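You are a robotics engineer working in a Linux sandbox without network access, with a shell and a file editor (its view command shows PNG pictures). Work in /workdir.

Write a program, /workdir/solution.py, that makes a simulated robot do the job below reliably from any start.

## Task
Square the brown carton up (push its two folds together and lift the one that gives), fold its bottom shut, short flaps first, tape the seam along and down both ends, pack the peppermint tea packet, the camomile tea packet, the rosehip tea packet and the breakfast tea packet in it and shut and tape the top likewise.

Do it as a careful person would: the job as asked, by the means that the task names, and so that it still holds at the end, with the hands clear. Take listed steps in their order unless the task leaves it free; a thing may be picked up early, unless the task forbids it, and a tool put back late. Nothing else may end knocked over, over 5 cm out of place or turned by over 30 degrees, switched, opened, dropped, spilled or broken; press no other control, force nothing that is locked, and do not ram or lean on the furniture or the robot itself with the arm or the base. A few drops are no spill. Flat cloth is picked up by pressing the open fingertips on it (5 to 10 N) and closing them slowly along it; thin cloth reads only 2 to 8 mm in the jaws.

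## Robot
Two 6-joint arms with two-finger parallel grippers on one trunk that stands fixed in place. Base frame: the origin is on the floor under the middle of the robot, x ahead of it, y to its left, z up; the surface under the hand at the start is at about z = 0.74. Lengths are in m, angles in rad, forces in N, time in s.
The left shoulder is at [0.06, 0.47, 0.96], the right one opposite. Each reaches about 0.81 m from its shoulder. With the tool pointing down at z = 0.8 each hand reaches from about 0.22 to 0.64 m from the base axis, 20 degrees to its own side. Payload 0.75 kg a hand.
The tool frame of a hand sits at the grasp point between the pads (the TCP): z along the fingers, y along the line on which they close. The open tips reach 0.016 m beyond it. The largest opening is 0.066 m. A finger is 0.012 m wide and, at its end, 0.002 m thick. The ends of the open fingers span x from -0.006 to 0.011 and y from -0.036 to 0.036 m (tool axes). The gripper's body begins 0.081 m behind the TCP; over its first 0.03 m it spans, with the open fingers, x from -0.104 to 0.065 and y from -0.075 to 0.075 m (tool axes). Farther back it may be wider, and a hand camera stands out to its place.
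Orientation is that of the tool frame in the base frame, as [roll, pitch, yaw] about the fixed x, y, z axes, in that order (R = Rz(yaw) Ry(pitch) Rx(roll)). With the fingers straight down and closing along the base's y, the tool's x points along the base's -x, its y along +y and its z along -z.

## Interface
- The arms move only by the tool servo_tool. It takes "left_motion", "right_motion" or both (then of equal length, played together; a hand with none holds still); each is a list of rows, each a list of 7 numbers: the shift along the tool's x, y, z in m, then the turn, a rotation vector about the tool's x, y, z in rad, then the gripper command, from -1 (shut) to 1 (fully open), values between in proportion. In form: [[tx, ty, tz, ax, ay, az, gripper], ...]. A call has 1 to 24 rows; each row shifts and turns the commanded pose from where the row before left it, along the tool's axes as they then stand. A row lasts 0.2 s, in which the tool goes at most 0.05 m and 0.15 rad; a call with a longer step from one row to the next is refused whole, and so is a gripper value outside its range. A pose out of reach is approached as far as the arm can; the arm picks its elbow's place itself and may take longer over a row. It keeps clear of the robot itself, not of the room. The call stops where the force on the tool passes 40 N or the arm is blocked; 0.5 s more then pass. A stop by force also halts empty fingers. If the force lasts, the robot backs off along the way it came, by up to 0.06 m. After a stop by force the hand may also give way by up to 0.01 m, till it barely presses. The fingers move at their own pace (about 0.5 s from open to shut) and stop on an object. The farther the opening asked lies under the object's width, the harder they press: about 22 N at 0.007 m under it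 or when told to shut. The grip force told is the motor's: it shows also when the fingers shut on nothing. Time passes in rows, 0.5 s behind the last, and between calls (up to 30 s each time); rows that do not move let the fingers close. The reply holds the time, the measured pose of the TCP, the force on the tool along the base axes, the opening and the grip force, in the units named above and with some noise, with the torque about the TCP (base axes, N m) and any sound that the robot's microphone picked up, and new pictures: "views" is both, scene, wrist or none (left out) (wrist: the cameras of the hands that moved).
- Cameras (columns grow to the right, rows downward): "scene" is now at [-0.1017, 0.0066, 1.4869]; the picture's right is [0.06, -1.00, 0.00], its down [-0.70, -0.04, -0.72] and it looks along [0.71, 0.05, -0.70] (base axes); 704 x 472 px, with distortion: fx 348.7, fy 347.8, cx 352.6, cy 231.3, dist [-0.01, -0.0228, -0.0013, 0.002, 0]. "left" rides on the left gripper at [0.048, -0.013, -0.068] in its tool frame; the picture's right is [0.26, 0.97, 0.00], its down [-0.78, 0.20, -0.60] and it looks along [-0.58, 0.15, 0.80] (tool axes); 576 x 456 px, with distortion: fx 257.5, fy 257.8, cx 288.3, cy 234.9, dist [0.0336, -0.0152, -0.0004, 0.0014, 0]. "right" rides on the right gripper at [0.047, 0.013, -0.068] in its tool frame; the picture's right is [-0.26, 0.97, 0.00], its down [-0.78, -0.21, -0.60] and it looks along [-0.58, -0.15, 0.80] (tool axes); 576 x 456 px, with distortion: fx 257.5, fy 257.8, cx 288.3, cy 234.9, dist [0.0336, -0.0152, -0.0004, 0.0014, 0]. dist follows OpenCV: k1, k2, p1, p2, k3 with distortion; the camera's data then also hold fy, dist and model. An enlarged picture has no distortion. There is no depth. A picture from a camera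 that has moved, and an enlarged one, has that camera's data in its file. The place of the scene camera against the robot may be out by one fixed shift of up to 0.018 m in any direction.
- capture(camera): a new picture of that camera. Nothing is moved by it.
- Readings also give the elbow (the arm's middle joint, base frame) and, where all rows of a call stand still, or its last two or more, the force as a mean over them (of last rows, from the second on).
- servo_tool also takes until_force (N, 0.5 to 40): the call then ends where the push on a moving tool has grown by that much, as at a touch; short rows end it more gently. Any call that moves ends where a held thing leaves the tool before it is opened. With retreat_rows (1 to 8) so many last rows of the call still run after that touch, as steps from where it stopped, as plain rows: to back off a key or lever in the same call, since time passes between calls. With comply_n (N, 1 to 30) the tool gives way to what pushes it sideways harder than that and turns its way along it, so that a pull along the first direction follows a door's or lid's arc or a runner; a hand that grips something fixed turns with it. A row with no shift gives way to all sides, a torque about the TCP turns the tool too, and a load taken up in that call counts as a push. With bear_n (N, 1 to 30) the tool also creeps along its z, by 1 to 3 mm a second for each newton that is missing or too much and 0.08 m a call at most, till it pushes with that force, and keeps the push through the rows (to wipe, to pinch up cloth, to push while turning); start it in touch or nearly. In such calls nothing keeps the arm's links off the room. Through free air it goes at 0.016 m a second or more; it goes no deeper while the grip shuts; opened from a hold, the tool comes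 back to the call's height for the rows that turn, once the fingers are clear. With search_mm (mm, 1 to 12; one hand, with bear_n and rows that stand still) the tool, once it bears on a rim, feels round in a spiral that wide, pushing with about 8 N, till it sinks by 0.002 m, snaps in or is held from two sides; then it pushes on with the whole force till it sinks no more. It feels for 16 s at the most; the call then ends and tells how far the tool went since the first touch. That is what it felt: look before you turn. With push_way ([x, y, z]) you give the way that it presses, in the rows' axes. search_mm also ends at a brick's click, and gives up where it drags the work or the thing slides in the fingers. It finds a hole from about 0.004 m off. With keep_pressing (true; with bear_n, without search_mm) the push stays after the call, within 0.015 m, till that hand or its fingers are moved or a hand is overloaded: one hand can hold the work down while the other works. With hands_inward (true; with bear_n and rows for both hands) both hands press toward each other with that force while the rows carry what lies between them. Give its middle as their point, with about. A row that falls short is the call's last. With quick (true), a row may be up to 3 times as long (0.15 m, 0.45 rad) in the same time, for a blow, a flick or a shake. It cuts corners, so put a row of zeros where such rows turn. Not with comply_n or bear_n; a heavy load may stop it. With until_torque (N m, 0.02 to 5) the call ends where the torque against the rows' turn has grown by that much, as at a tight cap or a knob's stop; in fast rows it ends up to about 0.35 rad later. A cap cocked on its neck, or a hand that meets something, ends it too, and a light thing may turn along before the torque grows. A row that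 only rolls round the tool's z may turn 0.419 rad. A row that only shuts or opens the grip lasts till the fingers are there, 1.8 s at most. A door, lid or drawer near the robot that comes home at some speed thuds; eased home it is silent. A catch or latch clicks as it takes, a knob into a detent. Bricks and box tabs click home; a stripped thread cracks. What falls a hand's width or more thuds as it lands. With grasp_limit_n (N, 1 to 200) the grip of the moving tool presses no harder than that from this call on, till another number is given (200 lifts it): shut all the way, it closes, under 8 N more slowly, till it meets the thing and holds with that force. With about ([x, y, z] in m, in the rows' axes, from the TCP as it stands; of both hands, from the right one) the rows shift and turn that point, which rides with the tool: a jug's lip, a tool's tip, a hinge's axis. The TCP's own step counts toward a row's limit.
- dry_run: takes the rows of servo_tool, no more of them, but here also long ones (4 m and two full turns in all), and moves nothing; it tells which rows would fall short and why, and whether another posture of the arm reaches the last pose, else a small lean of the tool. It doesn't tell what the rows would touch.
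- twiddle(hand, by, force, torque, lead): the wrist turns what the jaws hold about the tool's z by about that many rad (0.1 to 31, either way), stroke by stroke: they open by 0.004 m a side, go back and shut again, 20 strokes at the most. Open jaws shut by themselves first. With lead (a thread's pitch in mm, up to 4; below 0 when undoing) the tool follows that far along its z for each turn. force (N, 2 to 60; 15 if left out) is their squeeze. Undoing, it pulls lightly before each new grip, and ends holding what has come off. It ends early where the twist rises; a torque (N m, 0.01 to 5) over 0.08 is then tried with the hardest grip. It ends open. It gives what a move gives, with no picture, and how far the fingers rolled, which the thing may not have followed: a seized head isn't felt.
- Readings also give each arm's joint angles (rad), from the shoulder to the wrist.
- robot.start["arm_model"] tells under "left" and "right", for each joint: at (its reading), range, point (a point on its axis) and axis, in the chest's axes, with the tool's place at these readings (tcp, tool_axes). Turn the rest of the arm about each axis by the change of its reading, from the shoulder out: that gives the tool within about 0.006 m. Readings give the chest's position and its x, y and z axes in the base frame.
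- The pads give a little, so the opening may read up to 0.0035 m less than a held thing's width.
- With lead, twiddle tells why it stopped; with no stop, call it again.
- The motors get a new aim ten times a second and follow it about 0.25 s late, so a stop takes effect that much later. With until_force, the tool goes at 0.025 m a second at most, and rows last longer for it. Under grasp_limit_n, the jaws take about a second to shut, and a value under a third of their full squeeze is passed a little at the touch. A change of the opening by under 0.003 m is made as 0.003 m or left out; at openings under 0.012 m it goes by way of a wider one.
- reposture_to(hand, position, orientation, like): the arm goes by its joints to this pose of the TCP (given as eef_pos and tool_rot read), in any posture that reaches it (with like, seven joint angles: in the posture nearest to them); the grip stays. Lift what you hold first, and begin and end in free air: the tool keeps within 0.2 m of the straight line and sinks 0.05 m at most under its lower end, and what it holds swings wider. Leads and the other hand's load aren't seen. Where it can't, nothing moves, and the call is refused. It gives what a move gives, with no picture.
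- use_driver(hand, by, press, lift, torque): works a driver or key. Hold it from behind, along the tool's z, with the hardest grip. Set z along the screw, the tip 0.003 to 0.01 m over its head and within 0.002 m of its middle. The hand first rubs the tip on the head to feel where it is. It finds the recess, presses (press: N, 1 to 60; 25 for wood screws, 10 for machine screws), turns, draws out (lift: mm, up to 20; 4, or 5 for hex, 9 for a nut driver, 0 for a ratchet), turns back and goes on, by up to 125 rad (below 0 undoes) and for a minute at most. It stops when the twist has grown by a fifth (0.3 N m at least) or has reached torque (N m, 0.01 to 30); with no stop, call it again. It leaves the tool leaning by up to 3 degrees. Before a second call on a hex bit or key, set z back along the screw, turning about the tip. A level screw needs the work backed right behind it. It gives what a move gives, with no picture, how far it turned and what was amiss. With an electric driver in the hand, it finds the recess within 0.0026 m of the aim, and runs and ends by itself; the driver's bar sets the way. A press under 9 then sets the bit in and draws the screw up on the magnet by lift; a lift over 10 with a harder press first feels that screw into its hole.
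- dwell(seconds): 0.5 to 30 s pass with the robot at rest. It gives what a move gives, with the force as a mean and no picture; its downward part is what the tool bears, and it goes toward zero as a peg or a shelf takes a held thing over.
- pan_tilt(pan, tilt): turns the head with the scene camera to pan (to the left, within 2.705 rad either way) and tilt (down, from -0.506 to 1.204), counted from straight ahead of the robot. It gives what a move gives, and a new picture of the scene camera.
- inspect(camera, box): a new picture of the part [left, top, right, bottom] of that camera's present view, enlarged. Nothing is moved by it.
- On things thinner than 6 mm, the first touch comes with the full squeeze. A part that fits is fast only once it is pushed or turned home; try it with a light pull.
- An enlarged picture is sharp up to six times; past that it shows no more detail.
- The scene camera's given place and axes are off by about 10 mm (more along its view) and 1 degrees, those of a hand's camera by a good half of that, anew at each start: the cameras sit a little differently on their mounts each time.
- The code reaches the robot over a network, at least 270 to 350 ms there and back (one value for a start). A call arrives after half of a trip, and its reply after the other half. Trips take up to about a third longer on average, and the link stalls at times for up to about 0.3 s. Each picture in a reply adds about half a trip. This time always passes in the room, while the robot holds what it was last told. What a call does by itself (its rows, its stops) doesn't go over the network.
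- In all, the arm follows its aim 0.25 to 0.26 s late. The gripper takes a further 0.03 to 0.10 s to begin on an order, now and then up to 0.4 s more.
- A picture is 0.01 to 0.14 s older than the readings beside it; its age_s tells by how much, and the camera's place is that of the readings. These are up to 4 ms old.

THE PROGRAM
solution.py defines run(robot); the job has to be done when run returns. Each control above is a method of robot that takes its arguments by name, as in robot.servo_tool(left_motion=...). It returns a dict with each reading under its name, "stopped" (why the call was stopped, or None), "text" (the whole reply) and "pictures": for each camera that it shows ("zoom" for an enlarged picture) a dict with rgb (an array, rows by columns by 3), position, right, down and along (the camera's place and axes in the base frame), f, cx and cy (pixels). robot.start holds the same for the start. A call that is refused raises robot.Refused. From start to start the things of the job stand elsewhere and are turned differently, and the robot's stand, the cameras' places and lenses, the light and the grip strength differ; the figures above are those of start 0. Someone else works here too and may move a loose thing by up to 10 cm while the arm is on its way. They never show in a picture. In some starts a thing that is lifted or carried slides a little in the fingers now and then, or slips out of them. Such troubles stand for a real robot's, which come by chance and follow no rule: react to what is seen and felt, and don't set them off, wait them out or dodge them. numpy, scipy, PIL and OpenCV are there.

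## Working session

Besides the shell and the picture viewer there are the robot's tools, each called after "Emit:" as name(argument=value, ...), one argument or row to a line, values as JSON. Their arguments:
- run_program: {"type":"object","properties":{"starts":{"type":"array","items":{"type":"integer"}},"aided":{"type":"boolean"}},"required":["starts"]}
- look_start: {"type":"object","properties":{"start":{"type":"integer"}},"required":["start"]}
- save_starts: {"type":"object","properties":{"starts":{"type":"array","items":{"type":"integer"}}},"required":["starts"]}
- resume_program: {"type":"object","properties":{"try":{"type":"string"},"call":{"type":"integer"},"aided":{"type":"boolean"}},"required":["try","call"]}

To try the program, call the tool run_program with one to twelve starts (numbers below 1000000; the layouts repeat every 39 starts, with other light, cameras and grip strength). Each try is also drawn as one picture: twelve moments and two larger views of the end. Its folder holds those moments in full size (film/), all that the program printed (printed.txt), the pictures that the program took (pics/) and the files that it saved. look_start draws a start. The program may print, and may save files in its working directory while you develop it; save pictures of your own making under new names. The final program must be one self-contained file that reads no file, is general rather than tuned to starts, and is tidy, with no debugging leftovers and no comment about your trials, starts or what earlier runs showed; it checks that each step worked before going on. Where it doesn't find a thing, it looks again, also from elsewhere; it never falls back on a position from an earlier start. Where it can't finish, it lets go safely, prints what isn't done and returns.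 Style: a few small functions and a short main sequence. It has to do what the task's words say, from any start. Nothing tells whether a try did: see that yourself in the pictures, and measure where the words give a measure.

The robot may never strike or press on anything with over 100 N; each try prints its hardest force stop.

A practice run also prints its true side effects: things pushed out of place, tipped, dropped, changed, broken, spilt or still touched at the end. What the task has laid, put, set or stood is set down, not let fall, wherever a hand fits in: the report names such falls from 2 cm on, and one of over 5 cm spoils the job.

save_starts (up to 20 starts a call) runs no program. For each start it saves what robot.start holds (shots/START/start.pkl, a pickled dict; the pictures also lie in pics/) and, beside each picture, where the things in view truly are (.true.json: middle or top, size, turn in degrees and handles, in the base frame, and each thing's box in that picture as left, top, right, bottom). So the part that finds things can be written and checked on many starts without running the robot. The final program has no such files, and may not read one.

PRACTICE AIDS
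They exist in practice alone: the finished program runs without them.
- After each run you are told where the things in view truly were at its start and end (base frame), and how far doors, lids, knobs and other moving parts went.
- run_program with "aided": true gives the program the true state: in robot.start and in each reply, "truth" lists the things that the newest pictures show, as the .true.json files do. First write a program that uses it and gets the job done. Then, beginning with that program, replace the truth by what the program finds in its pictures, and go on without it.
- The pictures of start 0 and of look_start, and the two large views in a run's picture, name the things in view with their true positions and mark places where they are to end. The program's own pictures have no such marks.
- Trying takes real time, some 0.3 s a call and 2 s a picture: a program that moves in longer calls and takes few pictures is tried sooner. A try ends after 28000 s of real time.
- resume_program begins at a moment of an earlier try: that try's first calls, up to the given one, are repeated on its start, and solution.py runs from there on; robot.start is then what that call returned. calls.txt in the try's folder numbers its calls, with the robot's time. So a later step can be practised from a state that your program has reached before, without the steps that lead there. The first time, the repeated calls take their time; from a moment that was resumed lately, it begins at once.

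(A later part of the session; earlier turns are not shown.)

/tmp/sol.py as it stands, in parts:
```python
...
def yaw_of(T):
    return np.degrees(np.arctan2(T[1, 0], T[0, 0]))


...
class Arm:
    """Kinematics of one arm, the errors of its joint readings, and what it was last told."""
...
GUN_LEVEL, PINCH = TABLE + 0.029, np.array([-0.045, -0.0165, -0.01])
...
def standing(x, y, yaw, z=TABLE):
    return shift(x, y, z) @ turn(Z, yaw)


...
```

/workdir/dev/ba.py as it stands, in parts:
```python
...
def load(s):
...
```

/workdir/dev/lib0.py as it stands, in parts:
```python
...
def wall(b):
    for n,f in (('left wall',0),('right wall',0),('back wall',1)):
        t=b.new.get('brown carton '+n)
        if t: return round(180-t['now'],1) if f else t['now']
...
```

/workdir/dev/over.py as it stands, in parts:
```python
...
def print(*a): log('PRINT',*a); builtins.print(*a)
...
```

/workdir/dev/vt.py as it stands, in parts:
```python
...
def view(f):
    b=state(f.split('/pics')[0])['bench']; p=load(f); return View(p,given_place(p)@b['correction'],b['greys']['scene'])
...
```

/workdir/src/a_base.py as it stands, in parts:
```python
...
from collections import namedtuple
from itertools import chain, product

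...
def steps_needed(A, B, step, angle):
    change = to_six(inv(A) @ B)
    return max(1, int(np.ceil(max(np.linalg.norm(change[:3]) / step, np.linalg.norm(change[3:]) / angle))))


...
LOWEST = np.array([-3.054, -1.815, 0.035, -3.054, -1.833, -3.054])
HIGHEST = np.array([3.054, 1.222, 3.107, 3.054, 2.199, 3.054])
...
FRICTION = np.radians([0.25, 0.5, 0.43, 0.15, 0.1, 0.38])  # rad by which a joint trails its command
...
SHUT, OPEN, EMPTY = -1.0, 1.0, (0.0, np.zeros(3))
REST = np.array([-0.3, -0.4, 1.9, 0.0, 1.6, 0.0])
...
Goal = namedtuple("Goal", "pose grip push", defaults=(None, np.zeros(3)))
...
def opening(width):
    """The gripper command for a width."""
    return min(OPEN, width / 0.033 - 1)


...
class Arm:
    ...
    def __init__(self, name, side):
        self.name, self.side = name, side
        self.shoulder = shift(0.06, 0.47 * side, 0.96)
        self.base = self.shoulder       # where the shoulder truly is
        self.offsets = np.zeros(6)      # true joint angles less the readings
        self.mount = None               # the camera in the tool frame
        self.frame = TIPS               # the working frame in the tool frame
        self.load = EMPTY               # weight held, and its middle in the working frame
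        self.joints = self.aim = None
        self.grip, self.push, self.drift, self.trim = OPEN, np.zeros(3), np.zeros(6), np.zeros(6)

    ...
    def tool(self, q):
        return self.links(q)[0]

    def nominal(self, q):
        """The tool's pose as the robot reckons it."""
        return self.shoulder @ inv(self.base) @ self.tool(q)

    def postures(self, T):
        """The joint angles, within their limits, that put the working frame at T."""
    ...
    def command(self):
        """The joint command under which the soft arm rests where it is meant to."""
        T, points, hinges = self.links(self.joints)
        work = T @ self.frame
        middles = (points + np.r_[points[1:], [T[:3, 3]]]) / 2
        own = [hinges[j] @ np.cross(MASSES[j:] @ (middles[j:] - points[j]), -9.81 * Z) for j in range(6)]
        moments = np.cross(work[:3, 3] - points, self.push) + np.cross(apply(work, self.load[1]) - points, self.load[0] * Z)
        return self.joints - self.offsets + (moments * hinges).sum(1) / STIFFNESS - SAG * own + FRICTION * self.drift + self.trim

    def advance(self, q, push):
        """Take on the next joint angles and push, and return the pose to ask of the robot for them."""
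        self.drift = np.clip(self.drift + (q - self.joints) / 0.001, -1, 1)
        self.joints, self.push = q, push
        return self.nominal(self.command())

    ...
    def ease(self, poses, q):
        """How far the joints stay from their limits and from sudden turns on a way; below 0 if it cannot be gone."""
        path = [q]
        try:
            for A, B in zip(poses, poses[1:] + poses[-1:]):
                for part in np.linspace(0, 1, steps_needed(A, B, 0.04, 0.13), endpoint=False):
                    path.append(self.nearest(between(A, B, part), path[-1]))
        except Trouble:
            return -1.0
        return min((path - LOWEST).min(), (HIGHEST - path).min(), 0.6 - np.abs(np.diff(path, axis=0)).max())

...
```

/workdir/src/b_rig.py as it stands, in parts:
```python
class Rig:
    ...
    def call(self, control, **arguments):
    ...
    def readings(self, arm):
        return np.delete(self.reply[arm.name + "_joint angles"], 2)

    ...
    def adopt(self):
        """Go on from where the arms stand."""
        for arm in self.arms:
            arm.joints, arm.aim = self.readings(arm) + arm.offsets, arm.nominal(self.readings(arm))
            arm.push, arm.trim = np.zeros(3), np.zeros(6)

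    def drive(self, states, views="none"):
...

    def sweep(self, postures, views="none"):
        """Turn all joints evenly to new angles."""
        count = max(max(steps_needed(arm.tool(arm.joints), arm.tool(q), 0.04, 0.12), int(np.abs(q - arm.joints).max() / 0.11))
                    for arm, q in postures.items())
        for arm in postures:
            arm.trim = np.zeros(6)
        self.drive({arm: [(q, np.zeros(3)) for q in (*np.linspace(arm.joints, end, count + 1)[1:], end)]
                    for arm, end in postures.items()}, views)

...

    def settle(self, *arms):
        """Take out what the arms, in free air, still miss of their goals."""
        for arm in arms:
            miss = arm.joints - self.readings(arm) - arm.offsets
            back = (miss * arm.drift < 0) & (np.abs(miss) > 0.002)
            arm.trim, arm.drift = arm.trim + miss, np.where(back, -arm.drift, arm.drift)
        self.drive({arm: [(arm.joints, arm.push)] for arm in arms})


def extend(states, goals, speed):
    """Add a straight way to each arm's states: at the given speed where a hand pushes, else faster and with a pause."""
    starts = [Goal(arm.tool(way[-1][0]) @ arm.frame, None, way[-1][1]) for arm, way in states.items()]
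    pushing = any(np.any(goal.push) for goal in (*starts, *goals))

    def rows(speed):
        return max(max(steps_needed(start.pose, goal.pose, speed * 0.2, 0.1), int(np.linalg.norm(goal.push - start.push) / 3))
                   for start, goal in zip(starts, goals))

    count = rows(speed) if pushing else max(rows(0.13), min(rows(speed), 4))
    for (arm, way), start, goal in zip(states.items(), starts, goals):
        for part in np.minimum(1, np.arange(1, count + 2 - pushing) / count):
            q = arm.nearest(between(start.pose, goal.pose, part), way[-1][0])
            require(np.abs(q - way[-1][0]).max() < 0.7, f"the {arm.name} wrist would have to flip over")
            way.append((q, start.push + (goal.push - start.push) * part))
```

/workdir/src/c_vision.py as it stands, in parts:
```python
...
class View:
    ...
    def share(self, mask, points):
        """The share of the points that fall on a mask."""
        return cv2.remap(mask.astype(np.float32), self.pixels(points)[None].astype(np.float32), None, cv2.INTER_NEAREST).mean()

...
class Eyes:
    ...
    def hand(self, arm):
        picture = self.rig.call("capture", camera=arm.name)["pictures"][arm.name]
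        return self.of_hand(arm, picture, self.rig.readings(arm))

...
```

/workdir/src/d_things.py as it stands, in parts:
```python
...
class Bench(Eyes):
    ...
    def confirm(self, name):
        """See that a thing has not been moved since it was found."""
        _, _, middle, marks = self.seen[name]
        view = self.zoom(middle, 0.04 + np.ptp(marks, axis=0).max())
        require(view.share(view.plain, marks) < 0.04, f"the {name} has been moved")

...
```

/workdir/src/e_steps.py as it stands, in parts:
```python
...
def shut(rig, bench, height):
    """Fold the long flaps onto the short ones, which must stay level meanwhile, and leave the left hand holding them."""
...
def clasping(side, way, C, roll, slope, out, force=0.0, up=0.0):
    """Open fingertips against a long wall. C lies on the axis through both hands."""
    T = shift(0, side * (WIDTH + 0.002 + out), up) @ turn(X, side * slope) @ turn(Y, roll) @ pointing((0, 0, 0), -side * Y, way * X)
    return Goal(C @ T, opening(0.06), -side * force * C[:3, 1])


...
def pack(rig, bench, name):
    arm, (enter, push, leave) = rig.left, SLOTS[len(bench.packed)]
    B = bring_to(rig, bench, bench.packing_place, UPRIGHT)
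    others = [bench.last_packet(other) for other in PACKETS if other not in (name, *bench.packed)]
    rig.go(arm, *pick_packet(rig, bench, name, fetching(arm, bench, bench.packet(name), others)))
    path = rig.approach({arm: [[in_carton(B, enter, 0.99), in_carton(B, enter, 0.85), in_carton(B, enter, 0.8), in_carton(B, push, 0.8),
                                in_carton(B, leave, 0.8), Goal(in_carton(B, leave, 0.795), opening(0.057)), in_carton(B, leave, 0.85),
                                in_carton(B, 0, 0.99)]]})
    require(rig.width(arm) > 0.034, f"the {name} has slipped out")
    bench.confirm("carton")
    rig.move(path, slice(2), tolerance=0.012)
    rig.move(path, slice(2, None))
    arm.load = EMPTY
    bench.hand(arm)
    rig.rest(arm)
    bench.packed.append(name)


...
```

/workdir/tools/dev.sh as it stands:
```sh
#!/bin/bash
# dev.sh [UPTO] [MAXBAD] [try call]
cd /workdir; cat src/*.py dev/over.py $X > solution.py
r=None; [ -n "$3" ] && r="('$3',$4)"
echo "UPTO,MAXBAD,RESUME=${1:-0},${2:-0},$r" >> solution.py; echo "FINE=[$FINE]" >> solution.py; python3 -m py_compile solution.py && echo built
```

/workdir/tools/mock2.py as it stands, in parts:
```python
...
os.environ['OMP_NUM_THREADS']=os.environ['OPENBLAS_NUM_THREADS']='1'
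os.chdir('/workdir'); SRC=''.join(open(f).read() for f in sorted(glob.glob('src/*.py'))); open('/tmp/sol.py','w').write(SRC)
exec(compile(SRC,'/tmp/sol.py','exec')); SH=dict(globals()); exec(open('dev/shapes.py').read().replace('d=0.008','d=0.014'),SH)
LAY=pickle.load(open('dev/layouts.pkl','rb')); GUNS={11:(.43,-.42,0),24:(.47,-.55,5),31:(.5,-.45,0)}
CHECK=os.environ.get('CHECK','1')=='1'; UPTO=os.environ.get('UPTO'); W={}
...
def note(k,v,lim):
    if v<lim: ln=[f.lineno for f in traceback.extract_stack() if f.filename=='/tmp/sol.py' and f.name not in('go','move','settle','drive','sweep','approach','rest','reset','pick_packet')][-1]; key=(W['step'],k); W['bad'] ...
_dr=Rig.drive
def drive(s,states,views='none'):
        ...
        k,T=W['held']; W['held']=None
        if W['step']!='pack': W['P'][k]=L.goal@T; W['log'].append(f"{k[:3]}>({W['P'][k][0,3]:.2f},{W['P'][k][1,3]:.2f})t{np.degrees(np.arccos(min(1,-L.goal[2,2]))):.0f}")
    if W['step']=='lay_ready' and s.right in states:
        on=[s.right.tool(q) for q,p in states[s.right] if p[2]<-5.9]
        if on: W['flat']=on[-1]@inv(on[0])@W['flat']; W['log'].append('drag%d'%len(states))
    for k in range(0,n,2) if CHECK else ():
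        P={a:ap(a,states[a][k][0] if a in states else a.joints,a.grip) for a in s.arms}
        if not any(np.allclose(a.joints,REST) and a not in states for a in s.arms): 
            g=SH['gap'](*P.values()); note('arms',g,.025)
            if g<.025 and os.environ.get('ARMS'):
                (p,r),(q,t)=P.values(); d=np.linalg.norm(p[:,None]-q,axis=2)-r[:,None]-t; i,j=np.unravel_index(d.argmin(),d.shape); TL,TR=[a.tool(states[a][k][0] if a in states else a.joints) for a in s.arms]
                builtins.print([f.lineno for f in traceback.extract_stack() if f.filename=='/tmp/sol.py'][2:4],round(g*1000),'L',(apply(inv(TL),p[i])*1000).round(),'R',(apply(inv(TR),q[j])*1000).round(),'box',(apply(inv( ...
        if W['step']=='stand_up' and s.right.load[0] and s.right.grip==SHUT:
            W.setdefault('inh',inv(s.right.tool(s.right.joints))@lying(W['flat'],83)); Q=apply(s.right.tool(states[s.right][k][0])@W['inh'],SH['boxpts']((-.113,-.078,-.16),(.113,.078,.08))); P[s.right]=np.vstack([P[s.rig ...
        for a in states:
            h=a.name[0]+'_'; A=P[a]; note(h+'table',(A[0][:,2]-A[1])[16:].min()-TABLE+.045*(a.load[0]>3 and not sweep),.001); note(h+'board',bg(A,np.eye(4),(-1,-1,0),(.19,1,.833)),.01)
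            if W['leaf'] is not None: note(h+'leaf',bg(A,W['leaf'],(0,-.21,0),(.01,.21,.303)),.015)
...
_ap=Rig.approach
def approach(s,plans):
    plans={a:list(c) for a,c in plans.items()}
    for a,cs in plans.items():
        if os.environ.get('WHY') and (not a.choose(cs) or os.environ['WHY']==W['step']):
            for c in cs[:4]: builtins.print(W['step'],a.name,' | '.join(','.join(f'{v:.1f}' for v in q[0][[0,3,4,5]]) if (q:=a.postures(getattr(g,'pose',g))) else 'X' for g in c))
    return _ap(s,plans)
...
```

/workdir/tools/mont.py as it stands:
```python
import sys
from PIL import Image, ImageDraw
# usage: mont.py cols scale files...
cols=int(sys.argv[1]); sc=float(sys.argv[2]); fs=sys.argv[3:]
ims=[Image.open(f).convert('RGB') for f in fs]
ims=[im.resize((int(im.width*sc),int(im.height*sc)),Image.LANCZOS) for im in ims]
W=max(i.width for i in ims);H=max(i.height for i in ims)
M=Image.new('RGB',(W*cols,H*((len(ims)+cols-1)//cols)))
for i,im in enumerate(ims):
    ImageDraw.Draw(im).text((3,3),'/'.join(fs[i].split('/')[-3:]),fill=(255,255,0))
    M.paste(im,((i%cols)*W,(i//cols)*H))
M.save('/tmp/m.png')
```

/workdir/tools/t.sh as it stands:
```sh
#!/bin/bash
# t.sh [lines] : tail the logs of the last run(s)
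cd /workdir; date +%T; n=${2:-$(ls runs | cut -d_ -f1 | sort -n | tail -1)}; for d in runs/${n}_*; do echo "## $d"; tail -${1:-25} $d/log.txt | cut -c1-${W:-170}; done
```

```bash
cd /workdir && W=150 tools/t.sh 70
```

```text
05:47:09
## runs/059_start0
[177] see carton  386,-119,-38 (90, 90, 90, 90)  box 430,-62,864,141.0,t90 bb90 bw93 lb90
[181] L1195 l:392,-26,833 e=-4,-1,1 w=60 F=-4,12,2 r:294,-152,833 e=-3,-0,1 w=60 F=-5,-6,2 | box 428,-63,864,142.0,t90 bb90 bw93 fb90 lb90 lw87 rb90 r
[184] L1196 l:435,83,941 e=-0,3,-4 w=60 F=0,7,-3 r:434,-82,943 e=-1,-2,-2 w=60 F=0,-8,-5 | box 387,78,983,-4.0,t87 bb90 bw93 fb90 lb90 lw87 rb90 rw87
   [185] >> ['heard: thud']
[186] L1197 l:434,139,960 e=-1,1,-2 w=60 F=0,-0,-4 r:432,-138,961 e=-3,-0,-1 w=60 F=-1,-0,-3 | box 306,73,791,-1.0,t90 bb90 bw93 fb90 lw87 rb90 rw87
=== 11 pack ('peppermint tea',) call 188 t=540.5
[189] BAD sight ((0, 0, 0, 0), array([ 0.31 , -0.002, -1.155,  9.868])) in=0.87 plain=0.01 ring=0.00 edge=131
[191] see carton  311,-2,-1 (0, 0, 0, 0)  box 306,73,791,-1.0,t90 
[198] L1212/983 r:383,-78,973 e=-2,-2,-4 w=26 F=0,-1,-3 | box 381,74,791,-1.0,t90 bb90 bw93 fb90 lw87 rb90 rw87
[200] see carton  387,-1,-0 (0, 0, 0, 0)  box 381,74,791,-1.0,t90 
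[201] see packet ('peppermint tea',) 363,355,45  true 363,358,-135.0 
[205] L1214/836 l:342,338,763 e=-2,2,0 w=46 F=2,-1,6 
[206] L1214/838 l:342,337,824 e=-2,1,1 w=46 F=-0,-0,-4 | box 381,74,791,-1.0,t90 bb90 fb90 lw87 rb90 rw87
[207] L1214 l:300,356,986 e=-1,-1,1 w=46 F=-1,0,-4 | box 381,74,791,-1.0,t90 fb90 lw87
[209] confirm 0.024
[210] L1220 l:411,-35,802 e=-2,1,2 w=46 F=-0,-1,2 | box 381,74,791,-1.0,t90 bb90 bw93 fb90 lw87 rb90 rw87
[213] L1221 l:385,-35,987 e=-2,1,-3 w=57 F=-5,7,-3 
=== 12 pack ('camomile tea',) call 215 t=600.9
[216] see carton  387,-1,-0 (0, 0, 0, 0)  box 381,74,791,-1.0,t90 
[217] see packet ('camomile tea',) 348,257,-178  true 345,256,-179.0 
[221] L1214/836 l:375,260,762 e=1,2,-1 w=46 F=1,-1,6 | box 381,74,791,-1.0,t90 bb90 bw93 fb90 lb90 lw87 rb90 rw87
[222] L1214/838 l:374,260,822 e=-1,2,-1 w=46 F=-1,-0,-4 | box 381,74,791,-1.0,t90 bb90 fb90 lb90 lw87 rb90 rw87
[223] L1214 l:325,291,986 e=-2,0,1 w=46 F=-1,1,-4 | box 381,74,791,-1.0,t90 fb90 lb90 lw87 rb90 rw87
[225] confirm 0.027
[226] L1220 l:353,-35,801 e=-1,1,1 w=46 F=-0,-2,1 | box 381,74,791,-1.0,t90 bb90 bw93 fb90 lb90 lw87 rb90 rw87
[229] L1221 l:387,-33,985 e=-0,3,-5 w=57 F=2,-1,0 | box 381,74,791,-1.0,t90 bb90 bw93 fb90 lb90 lw87 rw87
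=== 13 pack ('rosehip tea',) call 231 t=636.3
[232] see carton  387,-1,-0 (0, 0, 0, 0)  box 381,74,791,-1.0,t90 
[233] see packet ('rosehip tea',) 454,325,45  true 453,326,45.0 
[237] L1214/836 l:433,308,762 e=-2,3,-1 w=46 F=1,0,5 | box 381,74,791,-1.0,t90 bb90 bw93 fb90 lb90 lw87 rb90 rw87
[238] L1214/838 l:433,308,821 e=-3,3,-2 w=46 F=-0,0,-4 | box 381,74,791,-1.0,t90 bb90 fb90 lb90 lw87 rb90 rw87
[239] L1214 l:377,331,984 e=-3,0,-1 w=46 F=-0,0,-4 | box 381,74,791,-1.0,t90 fb90 lb90 lw87 rb90 rw87
[241] confirm 0.022
[242] L1220 l:410,-35,801 e=-2,2,1 w=46 F=1,-1,2 | box 381,74,791,-1.0,t90 bb90 bw93 fb90 lb90 lw87 rb90 rw87
[245] L1221 l:385,-34,987 e=-2,2,-3 w=57 F=-4,8,-3 | box 380,74,791,-1.0,t90 bb90 bw93 fb90 lb90 lw87 rw87
=== 14 pack ('breakfast tea',) call 247 t=672.6
[248] see carton  386,-1,-0 (0, 0, 0, 0)  box 380,74,791,-1.0,t90 
[249] see packet ('breakfast tea',) 490,255,45  true 488,255,-135.0 
[253] L1214/836 l:468,238,765 e=-3,2,2 w=46 F=1,-2,6 | box 380,74,791,-1.0,t90 bb90 bw93 fb90 lb90 lw87 rb90 rw87
[254] L1214/838 l:467,238,819 e=-4,1,-4 w=46 F=-1,-1,-4 | box 380,74,791,-1.0,t90 bb90 fb90 lb90 lw87 rb90 rw87
[255] L1214 l:408,272,983 e=-1,-0,-2 w=46 F=1,-0,-4 | box 380,74,791,-1.0,t90 fb90 lb90 lw87 rb90 rw87
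[257] confirm 0.033
[258] L1220 l:406,-35,801 e=-2,2,1 w=46 F=0,-2,1 | box 380,74,791,-1.0,t90 bb90 bw93 fb90 lb90 lw87 rb90 rw87
[261] L1221 l:384,-36,989 e=-2,-0,-1 w=57 F=-6,8,-2 | box 380,74,791,-1.0,t90 bb90 bw93 fb90 lb90 lw87 rw87
=== 15 bend_short_flap (0.836, 0) call 263 t=708.5
[264] see carton  386,-1,-0 (0, 0, 0, 0)  box 380,74,791,-1.0,t90 
[271] L1029/983 r:338,-182,978 e=-4,0,1 w=26 F=-0,-1,-3 | box 423,-60,791,-35.0,t90 bb90 bw93 lb90 lw87 rb90 rw87
[273] see carton  385,-123,-35 (0, 0, 0, 0)  box 423,-60,791,-35.0,t90 
[276] L1033 r:419,-109,858 e=-1,-2,6 w=0 F=1,-2,10 | box 424,-58,790,-35.0,t90 bb90 bw93 fb90 lb90 rb90 rt72 rw87
[277] L1034 r:447,-130,984 e=-5,0,-1 w=0 F=-1,-0,-4 | box 424,-58,791,-35.0,t90 bb90 bw93 fb90 lw87 rb90 rt36 rw87
=== 16 bend_short_flap (0.836, 180) call 278 t=748.2
[279] see carton  389,-123,-34 (40, 0, 40, 0)  box 424,-58,791,-35.0,t90 
[283] L1033 l:370,-111,850 e=-3,2,-3 w=0 F=-3,7,4 | box 424,-60,791,-35.0,t90 bb90 bw93 fb90 lb90 lt78 lw87 rb90 rt36
[284] L1034 l:338,-90,981 e=-3,1,-5 w=0 F=-1,0,-3 | box 424,-60,791,-35.0,t90 bb90 bw93 fb90 lb90 lt39 lw87 rt36 rw87
=== 17 seal (0.836,) call 286 t=774.2
[287] see carton  390,-124,-34 (40, 0, 40, 0)  box 424,-60,791,-35.0,t90 
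[291] L1073/1054 r:377,-160,831 e=-2,-1,2 w=66 F=0,0,5 l:333,-86,837 e=-2,2,1 w=0 F=-0,5,6 | box 424,-60,791,-35.0,t90 bb90 bw93 lb90 lt89 lw87 rb90 r
[292] L1073/1056 r:370,-156,827 e=0,-2,1 w=66 F=3,0,4 | box 423,-59,791,-35.0,t90 bb90 bw93 lb90 lt90 lw87 rb90 rt96 rw87
[293] L1073/1057 l:245,-28,966 e=-1,1,-4 w=0 F=1,-6,-2 | box 423,-59,791,-35.0,t90 bb90 bw93 fb90 lb90 lt90 rb90 rt96 rw87
[296] L1075 l:315,-92,854 e=-4,2,-3 w=0 F=-4,6,6 | box 423,-60,791,-35.0,t90 bb90 bw93 ft78 lb90 lt90 lw87 rb90 rt97 rw87
[298] L1076 l:337,-50,840 e=3,5,-3 w=0 F=-1,3,10 | box 423,-60,791,-35.0,t90 bb90 bw93 ft90 lb90 lt90 lw87 rb90 rt98 rw87
[299] L1078 r:330,-212,978 e=-1,-0,2 w=66 F=4,4,1 | box 423,-61,790,-35.0,t90 bb90 bw93 fb90 ft90 lb90 lt90 lw87 rb90 rt90
[302] L1079 r:438,-140,840 e=-3,-3,-2 w=0 F=-3,-4,10 | box 423,-60,790,-35.0,t90 bb90 bt89 bw93 ft90 lb90 lt90 lw88 rb90 rt90 rw88
[303] L1081 l:315,-93,839 e=-2,3,-3 w=0 F=-4,8,12 | box 423,-60,790,-35.0,t90 bb90 bt90 bw93 ft90 lb90 lt90 lw87 rb90 rt90 rw87
[304] L1082 r:389,-210,931 e=-4,-1,0 w=0 F=4,3,-2 | box 423,-61,790,-35.0,t90 bb90 bt90 bw93 fb90 ft89 lb90 lt90 lw87 rt90 rw87
   [305] >> ["right hand out of reach, approached as far as the arm can: row 6 (row 6: the arm can't take that pose from this posture; short by 0.009 
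[305] L1083 SWEEP right cross=True dq=[ 0.556  0.269  0.423 -0.968 -1.64  -0.504] to [-0.3 -0.4  1.9  0.   1.6  0. ]
TROUBLE at [1373, 1255, 1083, 285, 1322, 281, 272, 1302, 240]
Trouble('a move was stopped: out of reach')
END 306
```

```bash
cd /workdir && ls runs/059_start0/pics | grep png | tr '\n' ' '; head -5 runs/059_start0/calls.txt; python3 tools/mont.py 3 0.7 runs/059_start0/pics/*left.png runs/059_start0/fit264_ok.jpg runs/059_start0/fit273_ok.jpg
```

```text
219_zoom.png 220_zoom.png 224_zoom.png 234_zoom.png 235_scene.png 236_zoom.png 238_zoom.png 245_zoom.png 246_zoom.png 249_zoom.png 255_zoom.png 260_left.png 262_zoom.png 263_zoom.png 266_zoom.png 272_zoom.png 277_left.png 280_zoom.png 281_zoom.png 283_zoom.png 289_zoom.png 294_left.png 297_zoom.png 298_zoom.png 300_zoom.png 306_zoom.png 311_left.png 314_zoom.png 316_zoom.png 323_zoom.png 325_zoom.png 330_zoom.png 333_zoom.png 338_zoom.png 341_zoom.png 359_zoom.png 1 4.0 s servo_tool
2 5.1 s reposture_to
3 6.3 s reposture_to
4 7.8 s pan_tilt
5 8.6 s inspect
```

View /tmp/m.png

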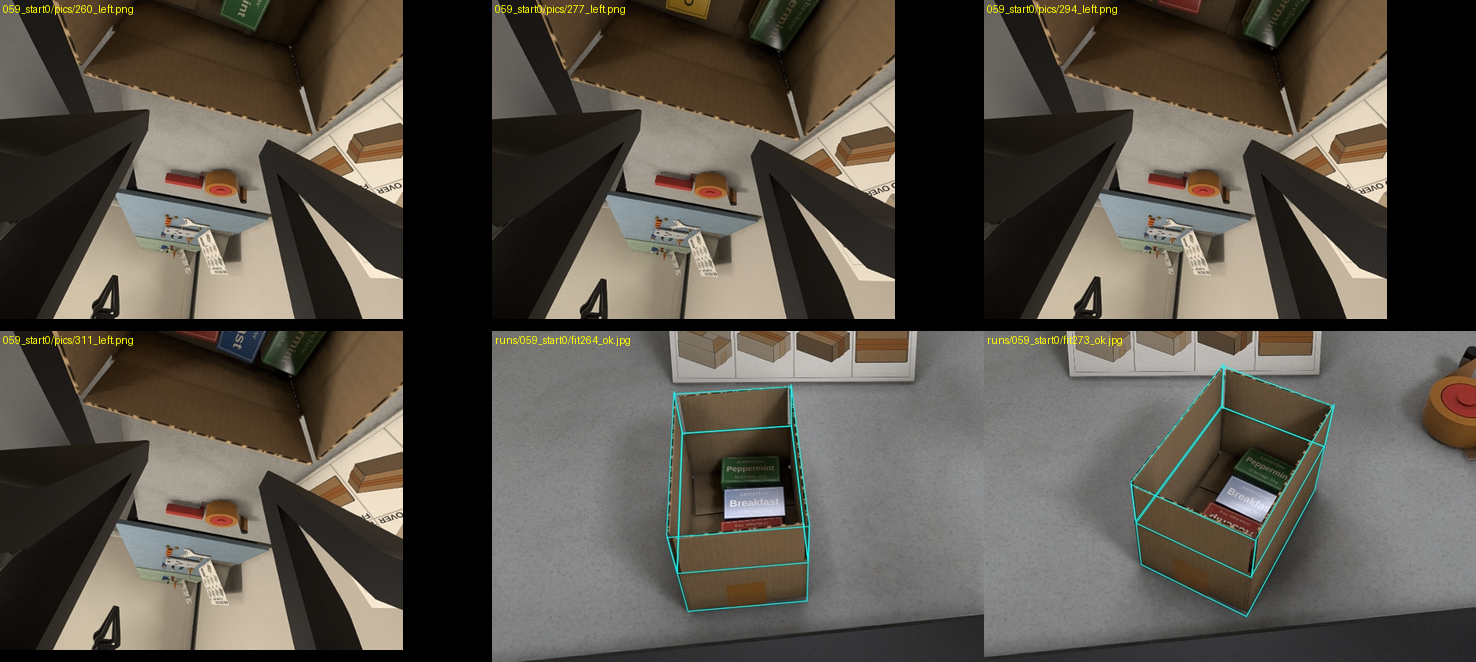

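```bash
cd /workdir && python3 - <<'E'
import re
def sub(p,a,b,n=1):
    s=open(p).read(); assert s.count(a)>=1,(p,a); open(p,'w').write(s.replace(a,b) if n==0 else s.replace(a,b,n))
open('tools/ed.py','w').write('''def sub(p,a,b,n=1):
    p={'a':'src/a_base.py','b':'src/b_rig.py','c':'src/c_vision.py','d':'src/d_things.py','e':'src/e_steps.py'}.get(p,p)
    s=open(p).read(); assert s.count(a)>=1,(p,a); assert n!=1 or s.count(a)==1,('many',p,a); open(p,'w').write(s.replace(a,b))
def cut(p,a,z,b):
    """replace from a up to (not including) z"""
    p={'a':'src/a_base.py','b':'src/b_rig.py','c':'src/c_vision.py','d':'src/d_things.py','e':'src/e_steps.py'}.get(p,p)
    s=open(p).read(); i=s.index(a); j=s.index(z,i+1) if z else len(s); open(p,'w').write(s[:i]+b+s[j:])
''')
exec(open('tools/ed.py').read())
sub('a','from itertools import chain, product','from itertools import chain, groupby, product')
sub('a','self.grip, self.push, self.drift, self.trim = OPEN, np.zeros(3), np.zeros(6), np.zeros(6)','self.grip, self.push, self.drift = OPEN, np.zeros(3), np.zeros(6)')
sub('a',' + FRICTION * self.drift + self.trim',' + FRICTION * self.drift')
sub('a','''        """How far the joints stay from their limits and from sudden turns on a way; below 0 if it cannot be gone."""''','''        """How far the joints stay from limits, sudden turns and a straight wrist on a way; below 0 if it cannot be gone."""''')
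sub('a','''        return min((path - LOWEST).min(), (HIGHEST - path).min(), 0.6 - np.abs(np.diff(path, axis=0)).max())''','''        return min((path - LOWEST).min(), (HIGHEST - path).min(), 0.6 - np.abs(np.diff(path, axis=0)).max(), np.abs(path)[:, 4].min() - 0.12)''')
sub('b','''            arm.joints, arm.aim = self.readings(arm) + arm.offsets, arm.nominal(self.readings(arm))
            arm.push, arm.trim = np.zeros(3), np.zeros(6)
''','''            arm.joints, arm.aim, arm.push = self.readings(arm) + arm.offsets, arm.nominal(self.readings(arm)), np.zeros(3)
''')
cut('b','    def sweep(','    def approach(','''    def reposture(self, arm, q):
        arm.aim = arm.advance(q, np.zeros(3))
        self.call("reposture_to", hand=arm.name, position=arm.aim[:3, 3].tolist(), like=np.insert(arm.command(), 2, 0).tolist(),
                  orientation=Rotation.from_matrix(arm.aim[:3, :3]).as_euler("xyz").tolist())

    def sweep(self, postures, views="none"):
        """Turn all joints evenly to new angles: by rows, except where a wrist is nearly straight."""
        count = max(max(steps_needed(arm.tool(arm.joints), arm.tool(q), 0.04, 0.12), int(np.abs(q - arm.joints).max() / 0.11))
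                    for arm, q in postures.items())
        ways = [(*np.linspace(arm.joints, q, count + 1)[1:], q) for arm, q in postures.items()]
        for straight, moments in groupby(zip(*ways), lambda moment: min(abs(q[4]) for q in moment) < 0.3):
            stretches = dict(zip(postures, zip(*moments)))
            if straight:
                for arm, stretch in stretches.items():
                    self.reposture(arm, stretch[-1])
            else:
                self.drive({arm: [(q, np.zeros(3)) for q in stretch] for arm, stretch in stretches.items()}, views)

    def rest(self, *arms):
        self.sweep({arm: REST for arm in arms or self.arms})

    def reset(self, *arms):
        """Rest the arms, and bring the pose that the robot counts its rows from into line with the one counted here."""
        self.rest(*arms)
        for arm in arms:
            self.reposture(arm, REST)

''')
cut('b','\n    def settle(','\n\ndef extend','')
sub('d','view.share(view.plain, marks) < 0.04','view.share(view.plain, marks) < 0.06')
sub('e','''    """Open fingertips against a long wall. C lies on the axis through both hands."""''','''    """Fingertips against a long wall, the left ones shut so that both right ones bear. C lies on the axis through the hands."""''')
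sub('e','return Goal(C @ T, opening(0.06), -side * force * C[:3, 1])','return Goal(C @ T, SHUT if side > 0 else opening(0.06), -side * force * C[:3, 1])')
sub('e','    bench.hand(arm)\n','')
E
sed -i "s/'go','move','settle','drive'/'go','move','reposture','drive'/" tools/mock2.py
python3 tools/mock2.py 0 12; FINE=10 tools/dev.sh 11 0 058_start0 176
```

```text
0 t=740 pics=65 x=0 cpu=6 ros>(0.46,0.33)t0 pep>(0.29,0.17)t0 drag2
   seal:arms=14@1074
12 t=736 pics=67 x=0 cpu=6 cam>(0.38,0.34)t0 pep>(0.49,0.37)t0 bre>(0.52,0.44)t12 drag2
   seal:arms=14@1074
built
```

Emit:
resume_program(
  try="058_start0",
  call=176,
  aided=true,
)

```text
start 0: the program ran to its end; ended at 552 s after 25 calls; force stops 0; side effects: none; picture: runs/060_start0/film.png
truly, at the start (base frame, m): brown carton middle [0.467, -0.092, 0.742], turned -96.0 degrees; peppermint tea packet middle [0.298, 0.058, 0.759], turned 175.0 degrees; brown carton inside top [0.425, -0.088, 0.818], turned -96.0 degrees; camomile tea packet middle [0.345, 0.256, 0.759], turned -179.0 degrees; rosehip tea packet middle [0.473, 0.135, 0.759], turned 41.0 degrees; breakfast tea packet middle [0.472, 0.24, 0.759], turned -158.0 degrees; brown carton left bottom flap middle [0.388, -0.049, 0.748], turned to 0.0 degrees (shut 90.0, open 0.0); brown carton front bottom flap middle [0.381, -0.083, 0.742], turned to 0.0 degrees (shut 90.0, open 0.0); brown carton left wall middle [0.47, -0.057, 0.748], turned to 2.0 degrees (shut 90.0, open 0.0); brown carton back bottom flap middle [0.365, -0.232, 0.751], turned to 0.0 degrees (shut 90.0, open 0.0); brown carton left top flap middle [0.552, -0.066, 0.748], turned to 0.0 degrees (shut 90.0, open 0.0); brown carton back wall middle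 [0.451, -0.241, 0.751], turned to 178.0 degrees (shut 90.0, open 0.0); brown carton front top flap middle [0.552, -0.101, 0.742], turned to 0.0 degrees (shut 90.0, open 0.0)
truly, at the end (base frame, m): brown carton middle [0.384, 0.076, 0.791], turned 0.0 degrees; peppermint tea packet middle [0.363, 0.358, 0.759], turned -135.0 degrees; camomile tea packet middle [0.345, 0.256, 0.759], turned -179.0 degrees; rosehip tea packet middle [0.453, 0.326, 0.759], turned 45.0 degrees; breakfast tea packet middle [0.488, 0.255, 0.759], turned -135.0 degrees; red tape gun middle [0.496, -0.515, 0.769], turned 2.0 degrees
truly, parts that move: brown carton left bottom flap turns from 90 (shut) to 0 (open) degrees: 0 at the start, 0 to 89.8 on the way, 89.7 at the end; brown carton front bottom flap turns from 90 (shut) to 0 (open) degrees: 0 at the start, 0 to 89.8 on the way, 89.7 at the end; brown carton left wall turns from 90 (shut) to 0 (open) degrees: 2 at the start, 2 to 87.4 on the way, 87.4 at the end; brown carton back bottom flap turns from 90 (shut) to 0 (open) degrees: 0 at the start, 0 to 90.1 on the way, 89.9 at the end; brown carton left top flap turns from 90 (shut) to 0 (open) degrees: 0 at the start, 0 to 0 on the way, 0 at the end; brown carton back wall turns from 90 (shut) to 0 (open) degrees: 178 at the start, 92.6 to 178 on the way, 92.6 at the end; brown carton front top flap turns from 90 (shut) to 0 (open) degrees: 0 at the start, 0 to 0 on the way, 0 at the end; brown carton back top flap turns from 90 (shut) to 0 (open) degrees: 1.4 at the start, 1 to 1.4 on the way, 1 at the end
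```

```bash
cd /workdir && W=130 tools/t.sh 70
```

```text
05:50:57
## runs/060_start0
=== 10 turn_over () call 176 t=492.5
[177] see carton  386,-119,-38 (90, 90, 90, 90)  box 430,-62,864,141.0,t90 bb90 bw93 lb90
[183] L1194 l:406,-13,833 e=-2,-2,1 w=0 F=-2,2,2 r:286,-167,831 e=-1,-1,-1 w=60 F=-3,-3,2 | box 430,-62,864,141.0,t90 bb90 bw93 fb
[184] L1194 l:395,-26,833 e=-2,-1,1 w=0 F=-0,0,1 r:297,-153,832 e=0,-1,-0 w=60 F=-3,-3,2 | box 430,-63,864,141.0,t90 bb90 bw93 fb9
[185] L1194 l:395,-26,833 e=-2,-1,1 w=0 F=-0,10,1 r:298,-152,832 e=2,-0,-0 w=60 F=-4,-6,3 | box 430,-62,864,142.0,t90 bb90 bw93 fb
[186] L1195 l:395,-26,939 e=-2,-1,-6 w=0 F=3,4,-5 r:296,-151,943 e=-1,0,-2 w=60 F=-3,-6,-5 | box 430,-62,970,141.0,t88 bb90 bw93 f
[187] L1195 l:435,79,942 e=-0,1,-3 w=0 F=5,3,-3 r:435,-78,944 e=0,0,-1 w=60 F=-5,-8,1 | box 484,76,969,179.0,t88 bb90 bw93 fb90 lb
[188] L1195 l:435,79,944 e=-0,1,-1 w=0 F=1,5,-1 r:435,-78,944 e=0,-0,-1 w=60 F=-2,-6,2 | box 450,77,1000,180.0,t89 bb90 bw93 fb90 
[189] L1195 l:434,79,944 e=-1,1,-1 w=0 F=-1,5,-4 r:436,-78,944 e=1,0,-1 w=60 F=-2,-6,0 | box 404,77,997,179.0,t90 bb90 bw93 fb90 l
[190] L1195 l:435,79,944 e=-0,1,-1 w=0 F=0,5,-2 r:436,-78,945 e=1,0,0 w=60 F=-3,-7,3 | box 375,77,963,0.0,t90 bb90 bw93 fb90 lb90 
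[191] L1195 l:434,79,944 e=-1,1,-1 w=0 F=-0,7,-1 r:435,-78,944 e=-0,0,-1 w=60 F=-2,-6,-0 | box 378,77,918,0.0,t91 bb90 bw93 fb90 l
[192] L1195 l:438,82,942 e=3,2,-3 w=0 F=-0,6,-4 r:436,-83,942 e=1,-3,-3 w=60 F=-2,-7,-4 | box 381,77,916,-1.0,t91 bb90 bw93 fb90 l
[193] L1196 l:437,84,822 e=2,3,0 w=0 F=-5,12,4 r:437,-83,825 e=2,-2,3 w=60 F=-6,-12,4 | box 383,76,791,0.0,t90 bb90 bw93 fb90 lb90
[194] L1196 l:438,84,822 e=3,3,0 w=0 F=-4,6,3 r:438,-84,824 e=3,-3,2 w=60 F=-5,-4,3 | box 384,76,790,0.0,t90 bb90 bw93 fb90 lb90 l
[195] L1196 l:433,108,819 e=-2,-0,-3 w=0 F=4,-3,-4 r:434,-108,819 e=-1,-0,-3 w=60 F=6,3,-3 | box 384,76,791,0.0,t90 bb90 bw93 fb90
[196] L1196 l:435,138,960 e=-0,-0,-2 w=0 F=0,-0,-3 r:435,-138,961 e=-0,0,-1 w=60 F=1,1,-3 
=== 11 pack ('peppermint tea',) call 201 t=552.3
END 201
```

```bash
cd /workdir && sed -i "s/note('arms',g,.025)/note('arms',g,.012)/" tools/mock2.py && python3 tools/mock2.py | sed 's/ pics=[0-9]* x=0 cpu=[0-9]*//' | cut -c1-260
```

```text
0 t=740 ros>(0.46,0.33)t0 pep>(0.29,0.17)t0 drag2
1 t=737 pep>(0.35,0.21)t0 ros>(0.47,0.23)t25 drag2
   take_gu:r_board=5@1122 seal:r_board=0@1134
2 t=784 cam>(0.29,0.15)t0 ros>(0.49,0.17)t25 bre>(0.38,0.23)t0 pep>(0.28,0.27)t0 drag1 drag2
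   lay_rea:l_board=8@849 seal:r_leaf=1@1147
3 t=723 cam>(0.34,0.42)t0 pep>(0.47,0.34)t0 drag1
4 t=794 bre>(0.50,0.19)t12 cam>(0.41,0.19)t0 pep>(0.29,0.15)t0 ros>(0.41,0.27)t25 drag2
   square_:r_gun=0@924 take_gu:r_board=-13@1122 seal:r_board=-18@1134
5 t=576 pep>(0.29,0.31)t0 ros>(0.49,0.30)t0 drag2 drag2 
   FAIL take_gun () the work is out of an arm's reach [1120, 72, 304, 21] 
   FAIL seal (0.908,) the work is out of an arm's reach [1254, 1147, 72, 304, 21] 
   FAIL take_gun () the work is out of an arm's reach [1120, 72, 304, 21] 
   FAIL seal (0.836,) the work is out of an arm's reach [1254, 1147, 72, 304, 21]
6 t=751 pep>(0.40,0.35)t0 ros>(0.49,0.27)t0 drag2
7 t=746 cam>(0.38,0.28)t0 pep>(0.28,0.17)t0 ros>(0.49,0.34)t25 drag1
8 t=795 cam>(0.44,0.16)t0 bre>(0.34,0.15)t0 ros>(0.50,0.27)t28 pep>(0.29,0.24)t0 drag2
9 t=775 bre>(0.49,0.14)t25 pep>(0.41,0.23)t0 ros>(0.50,0.27)t34 drag2
   square_:r_gun=4@924 take_gu:r_board=1@1122 seal:r_board=-3@1134
10 t=741 bre>(0.49,0.21)t0 pep>(0.33,0.34)t0 drag2
11 t=761 pep>(0.38,0.35)t0 ros>(0.27,0.31)t12 cam>(0.49,0.30)t0 bre>(0.49,0.42)t0 drag2
12 t=736 cam>(0.38,0.34)t0 pep>(0.49,0.37)t0 bre>(0.52,0.44)t12 drag2
13 t=788 cam>(0.31,0.15)t0 bre>(0.49,0.14)t25 ros>(0.38,0.21)t0 pep>(0.27,0.27)t24 drag2
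14 t=707 pep>(0.29,0.19)t0 drag2
15 t=762 bre>(0.40,0.25)t0 cam>(0.44,0.31)t0 ros>(0.47,0.16)t0 drag1
   lay_rea:l_board=10@849 take_gu:r_board=-5@1122 seal:r_board=-10@1137 seal:r_leaf=1@1159
16 t=741 pep>(0.30,0.22)t0 ros>(0.49,0.19)t25 drag2
17 t=778 ros>(0.36,0.27)t0 cam>(0.29,0.17)t0 bre>(0.47,0.18)t0 pep>(0.46,0.31)t0 drag1 drag2
   lay_rea:l_board=10@849
18 t=694 bre>(0.44,0.18)t0 pep>(0.41,0.28)t0 drag1 
   FAIL pack ('rosehip tea',) the work is out of an arm's reach [1213, 833, 72, 304, 21]
   stand_u:r_packet=0@962
19 t=741 cam>(0.29,0.34)t0 bre>(0.49,0.34)t0 pep>(0.29,0.41)t0 ros>(0.46,0.44)t0 drag2 
   FAIL stand_up () the work is out of an arm's reach [957, 72, 304, 21]
20 t=742 cam>(0.30,0.28)t0 pep>(0.29,0.41)t0 ros>(0.49,0.25)t0 drag2
   square_:r_gun=-1@924 take_gu:r_board=5@1122 seal:r_board=0@1134 seal:r_leaf=11@1159
21 t=733 cam>(0.40,0.32)t0 pep>(0.50,0.37)t0 ros>(0.43,0.43)t25 drag1
22 t=731 ros>(0.47,0.16)t0 pep>(0.29,0.15)t0 drag1
   lay_rea:r_board=6@888 square_:r_gun=1@924 take_gu:r_board=-50@1122 seal:r_board=-55@1136 seal:r_leaf=4@1159
23 t=714 cam>(0.31,0.21)t0 bre>(0.49,0.18)t25 ros>(0.47,0.26)t0 drag1 
   FAIL pack ('peppermint tea',) the work is out of an arm's reach [1213, 833, 72, 304, 21]
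24 t=751 cam>(0.26,0.17)t12 bre>(0.49,0.17)t0 pep>(0.37,0.32)t0 drag2
25 t=765 pep>(0.38,0.26)t0 cam>(0.29,0.18)t0 ros>(0.49,0.27)t24 drag1 drag2
26 t=754 ros>(0.52,0.34)t25 cam>(0.41,0.34)t0 drag2 pep>(0.49,0.19)t0
   lay_rea:l_packet=1@888 stand_u:r_packet=-17@962
27 t=749 cam>(0.31,0.17)t0 ros>(0.49,0.26)t12 pep>(0.36,0.28)t0 drag1
28 t=742 bre>(0.48,0.41)t42 pep>(0.35,0.32)t0 ros>(0.40,0.42)t0 drag1
29 t=749 bre>(0.46,0.29)t0 ros>(0.29,0.21)t0 pep>(0.49,0.20)t0 drag1
30 t=744 cam>(0.33,0.31)t0 ros>(0.44,0.37)t0 drag2
   seal:r_board=9@1134
31 t=545 ros>(0.46,0.34)t0 pep>(0.29,0.24)t0 drag1 
   FAIL take_gun () the work is out of an arm's reach [1120, 72, 304, 21] 
   FAIL seal (0.908,) the work is out of an arm's reach [1254, 1147, 72, 304, 21] 
   FAIL take_gun () the work is out of an arm's reach [1120, 72, 304, 21] 
   FAIL seal (0.836,) the work is out of an arm's reach [1254, 1147, 72, 304, 21]
32 t=718 cam>(0.49,0.18)t0 ros>(0.33,0.31)t34 drag1 drag2 
   FAIL pack ('breakfast tea',) the work is out of an arm's reach [1213, 833, 72, 304, 21]
33 t=743 pep>(0.47,0.20)t0 cam>(0.29,0.16)t0 ros>(0.32,0.23)t0 drag1 drag2 
   FAIL pack ('breakfast tea',) the work is out of an arm's reach [1213, 833, 72, 304, 21]
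   stand_u:r_packet=-17@962
34 t=711 cam>(0.43,0.34)t0 ros>(0.30,0.29)t0 pep>(0.26,0.41)t0 drag2 
   FAIL seal (0.908,) the work is out of an arm's reach [1254, 1164, 1134, 72, 304, 21] 
   FAIL seal (0.836,) the work is out of an arm's reach [1254, 1164, 1134, 72, 304, 21]
   lay_rea:l_board=9@849
35 t=780 cam>(0.28,0.15)t0 bre>(0.40,0.22)t0 pep>(0.28,0.25)t0 ros>(0.49,0.17)t25 drag1 drag2
   pack:l_board=8@1213
36 t=676 bre>(0.33,0.17)t0 pep>(0.43,0.17)t0 drag1 
   FAIL pack ('camomile tea',) the work is out of an arm's reach [1213, 833, 72, 304, 21] 
   FAIL pack ('rosehip tea',) the work is out of an arm's reach [1213, 833, 72, 304, 21]
   stand_u:r_packet=-18@964 take_gu:r_board=-30@1122 seal:r_board=-35@1134 seal:r_packet=-1@1159
37 t=782 bre>(0.48,0.16)t12 pep>(0.29,0.16)t0 ros>(0.49,0.28)t42 drag1 drag2
38 t=742 pep>(0.49,0.17)t0 bre>(0.37,0.22)t12 ros>(0.29,0.14)t12 drag2
```

```bash
cd /workdir && cat > dev/hd.py <<'E'
import glob,pickle,os,sys,time
for f in sorted(glob.glob('src/*.py')): exec(open(f).read())
SH=dict(globals()); exec(open('dev/shapes.py').read().replace('d=0.008','d=0.014'),SH); ap,bg=SH['arm_pts'],SH['boxgap']
np.set_printoptions(precision=2,suppress=True,linewidth=200)
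L,R=Arm('left',1),Arm('right',-1); LAY=pickle.load(open('dev/layouts.pkl','rb')); GUNS={11:(.43,-.42,0),24:(.47,-.55,5),31:(.5,-.45,0)}
def tp(n,k,z): t=LAY[n]['T'][k]; return standing(*t['centre'][:2],t['yaw'],z)
def gunof(n): return tp(n,'red tape gun',GUN_LEVEL) if 'red tape gun' in LAY[n]['T'] else LAY[n].get('gun',standing(*GUNS.get(n,(0,0,0)),GUN_LEVEL))
def board(A): return bg(A,np.eye(4),(-1,-1,0),(.19,1,.833))
E
cat > /tmp/s1.py <<'E'
exec(open('dev/hd.py').read())
print(' '.join(f"{n}{'' if 'red tape gun' in LAY[n]['T'] else '?'}:({G[0,3]:.2f},{G[1,3]:.2f},{yaw_of(G):.0f})" for n in range(39) for G in [gunof(n)]))
for n in (18,23,26,32,33,36,19):
    T=LAY[n]['T']; print(n,[(k[:3],*np.round(T[k]['centre'][:2],2).tolist(),T[k]['yaw']) for k in T if 'packet' in k or k in('brown carton','leaflet')])
E
python3 /tmp/s1.py; python3 tools/mont.py 3 0.7 shots/{22,5,31,36,33,18}/pics/000_scene.png
```

```text
0?:(0.49,-0.52,3) 1?:(0.40,-0.60,3) 2:(0.53,-0.57,20) 3?:(0.53,-0.49,9) 4?:(0.39,-0.57,-16) 5:(0.41,-0.40,9) 6?:(0.48,-0.45,10) 7?:(0.46,-0.52,-1) 8?:(0.48,-0.65,12) 9?:(0.40,-0.61,-8) 10?:(0.60,-0.49,18) 11?:(0.43,-0.42,0) 12?:(0.56,-0.46,9) 13:(0.49,-0.60,7) 14?:(0.58,-0.51,16) 15:(0.39,-0.55,1) 16?:(0.44,-0.49,-9) 17?:(0.44,-0.55,28) 18?:(0.51,-0.61,4) 19?:(0.49,-0.36,16) 20:(0.41,-0.43,-16) 21?:(0.55,-0.47,-14) 22?:(0.33,-0.60,13) 23:(0.55,-0.52,22) 24?:(0.47,-0.55,5) 25?:(0.48,-0.54,8) 26?:(0.53,-0.46,13) 27:(0.44,-0.53,12) 28?:(0.58,-0.47,10) 29?:(0.55,-0.50,17) 30?:(0.41,-0.46,8) 31?:(0.50,-0.45,0) 32:(0.54,-0.56,25) 33:(0.41,-0.55,9) 34?:(0.55,-0.46,2) 35?:(0.50,-0.61,34) 36:(0.36,-0.66,13) 37?:(0.53,-0.56,16) 38?:(0.44,-0.59,9)
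18 [('bro', 0.44, -0.2, -93.0), ('pep', 0.39, 0.05, 37.0), ('cam', 0.32, 0.22, -65.0), ('ros', 0.56, -0.04, 39.0), ('bre', 0.45, 0.15, -159.0)]
23 [('bro', 0.38, -0.16, -88.0), ('pep', 0.6, -0.04, -92.0), ('cam', 0.34, 0.18, -56.0), ('ros', 0.45, 0.04, 117.0), ('bre', 0.57, 0.09, 170.0)]
26 [('pep', 0.48, 0.07, 3.0), ('cam', 0.41, 0.24, 84.0), ('ros', 0.69, 0.24, -32.0), ('bre', 0.58, 0.19, -86.0)]
32 [('bro', 0.4, -0.26, -57.0), ('pep', 0.42, 0.26, -159.0), ('cam', 0.37, 0.04, 27.0), ('ros', 0.5, -0.0, 45.0), ('bre', 0.61, -0.09, 30.0)]
33 [('bro', 0.35, -0.22, -73.0), ('pep', 0.43, 0.18, -76.0), ('cam', 0.31, 0.08, -24.0), ('ros', 0.35, -0.03, 129.0), ('bre', 0.5, -0.04, -147.0), ('lea', 0.7, -0.15, -89.0)]
36 [('bro', 0.43, -0.29, -95.0), ('pep', 0.43, 0.04, 174.0), ('cam', 0.28, -0.0, -48.0), ('ros', 0.45, -0.07, -122.0), ('bre', 0.33, 0.17, 125.0), ('lea', 0.72, -0.34, -102.0)]
19 [('bro', 0.38, -0.03, -75.0), ('pep', 0.28, 0.21, 27.0), ('cam', 0.33, 0.3, 176.0), ('ros', 0.45, 0.17, 129.0), ('bre', 0.46, 0.28, 7.0)]
```

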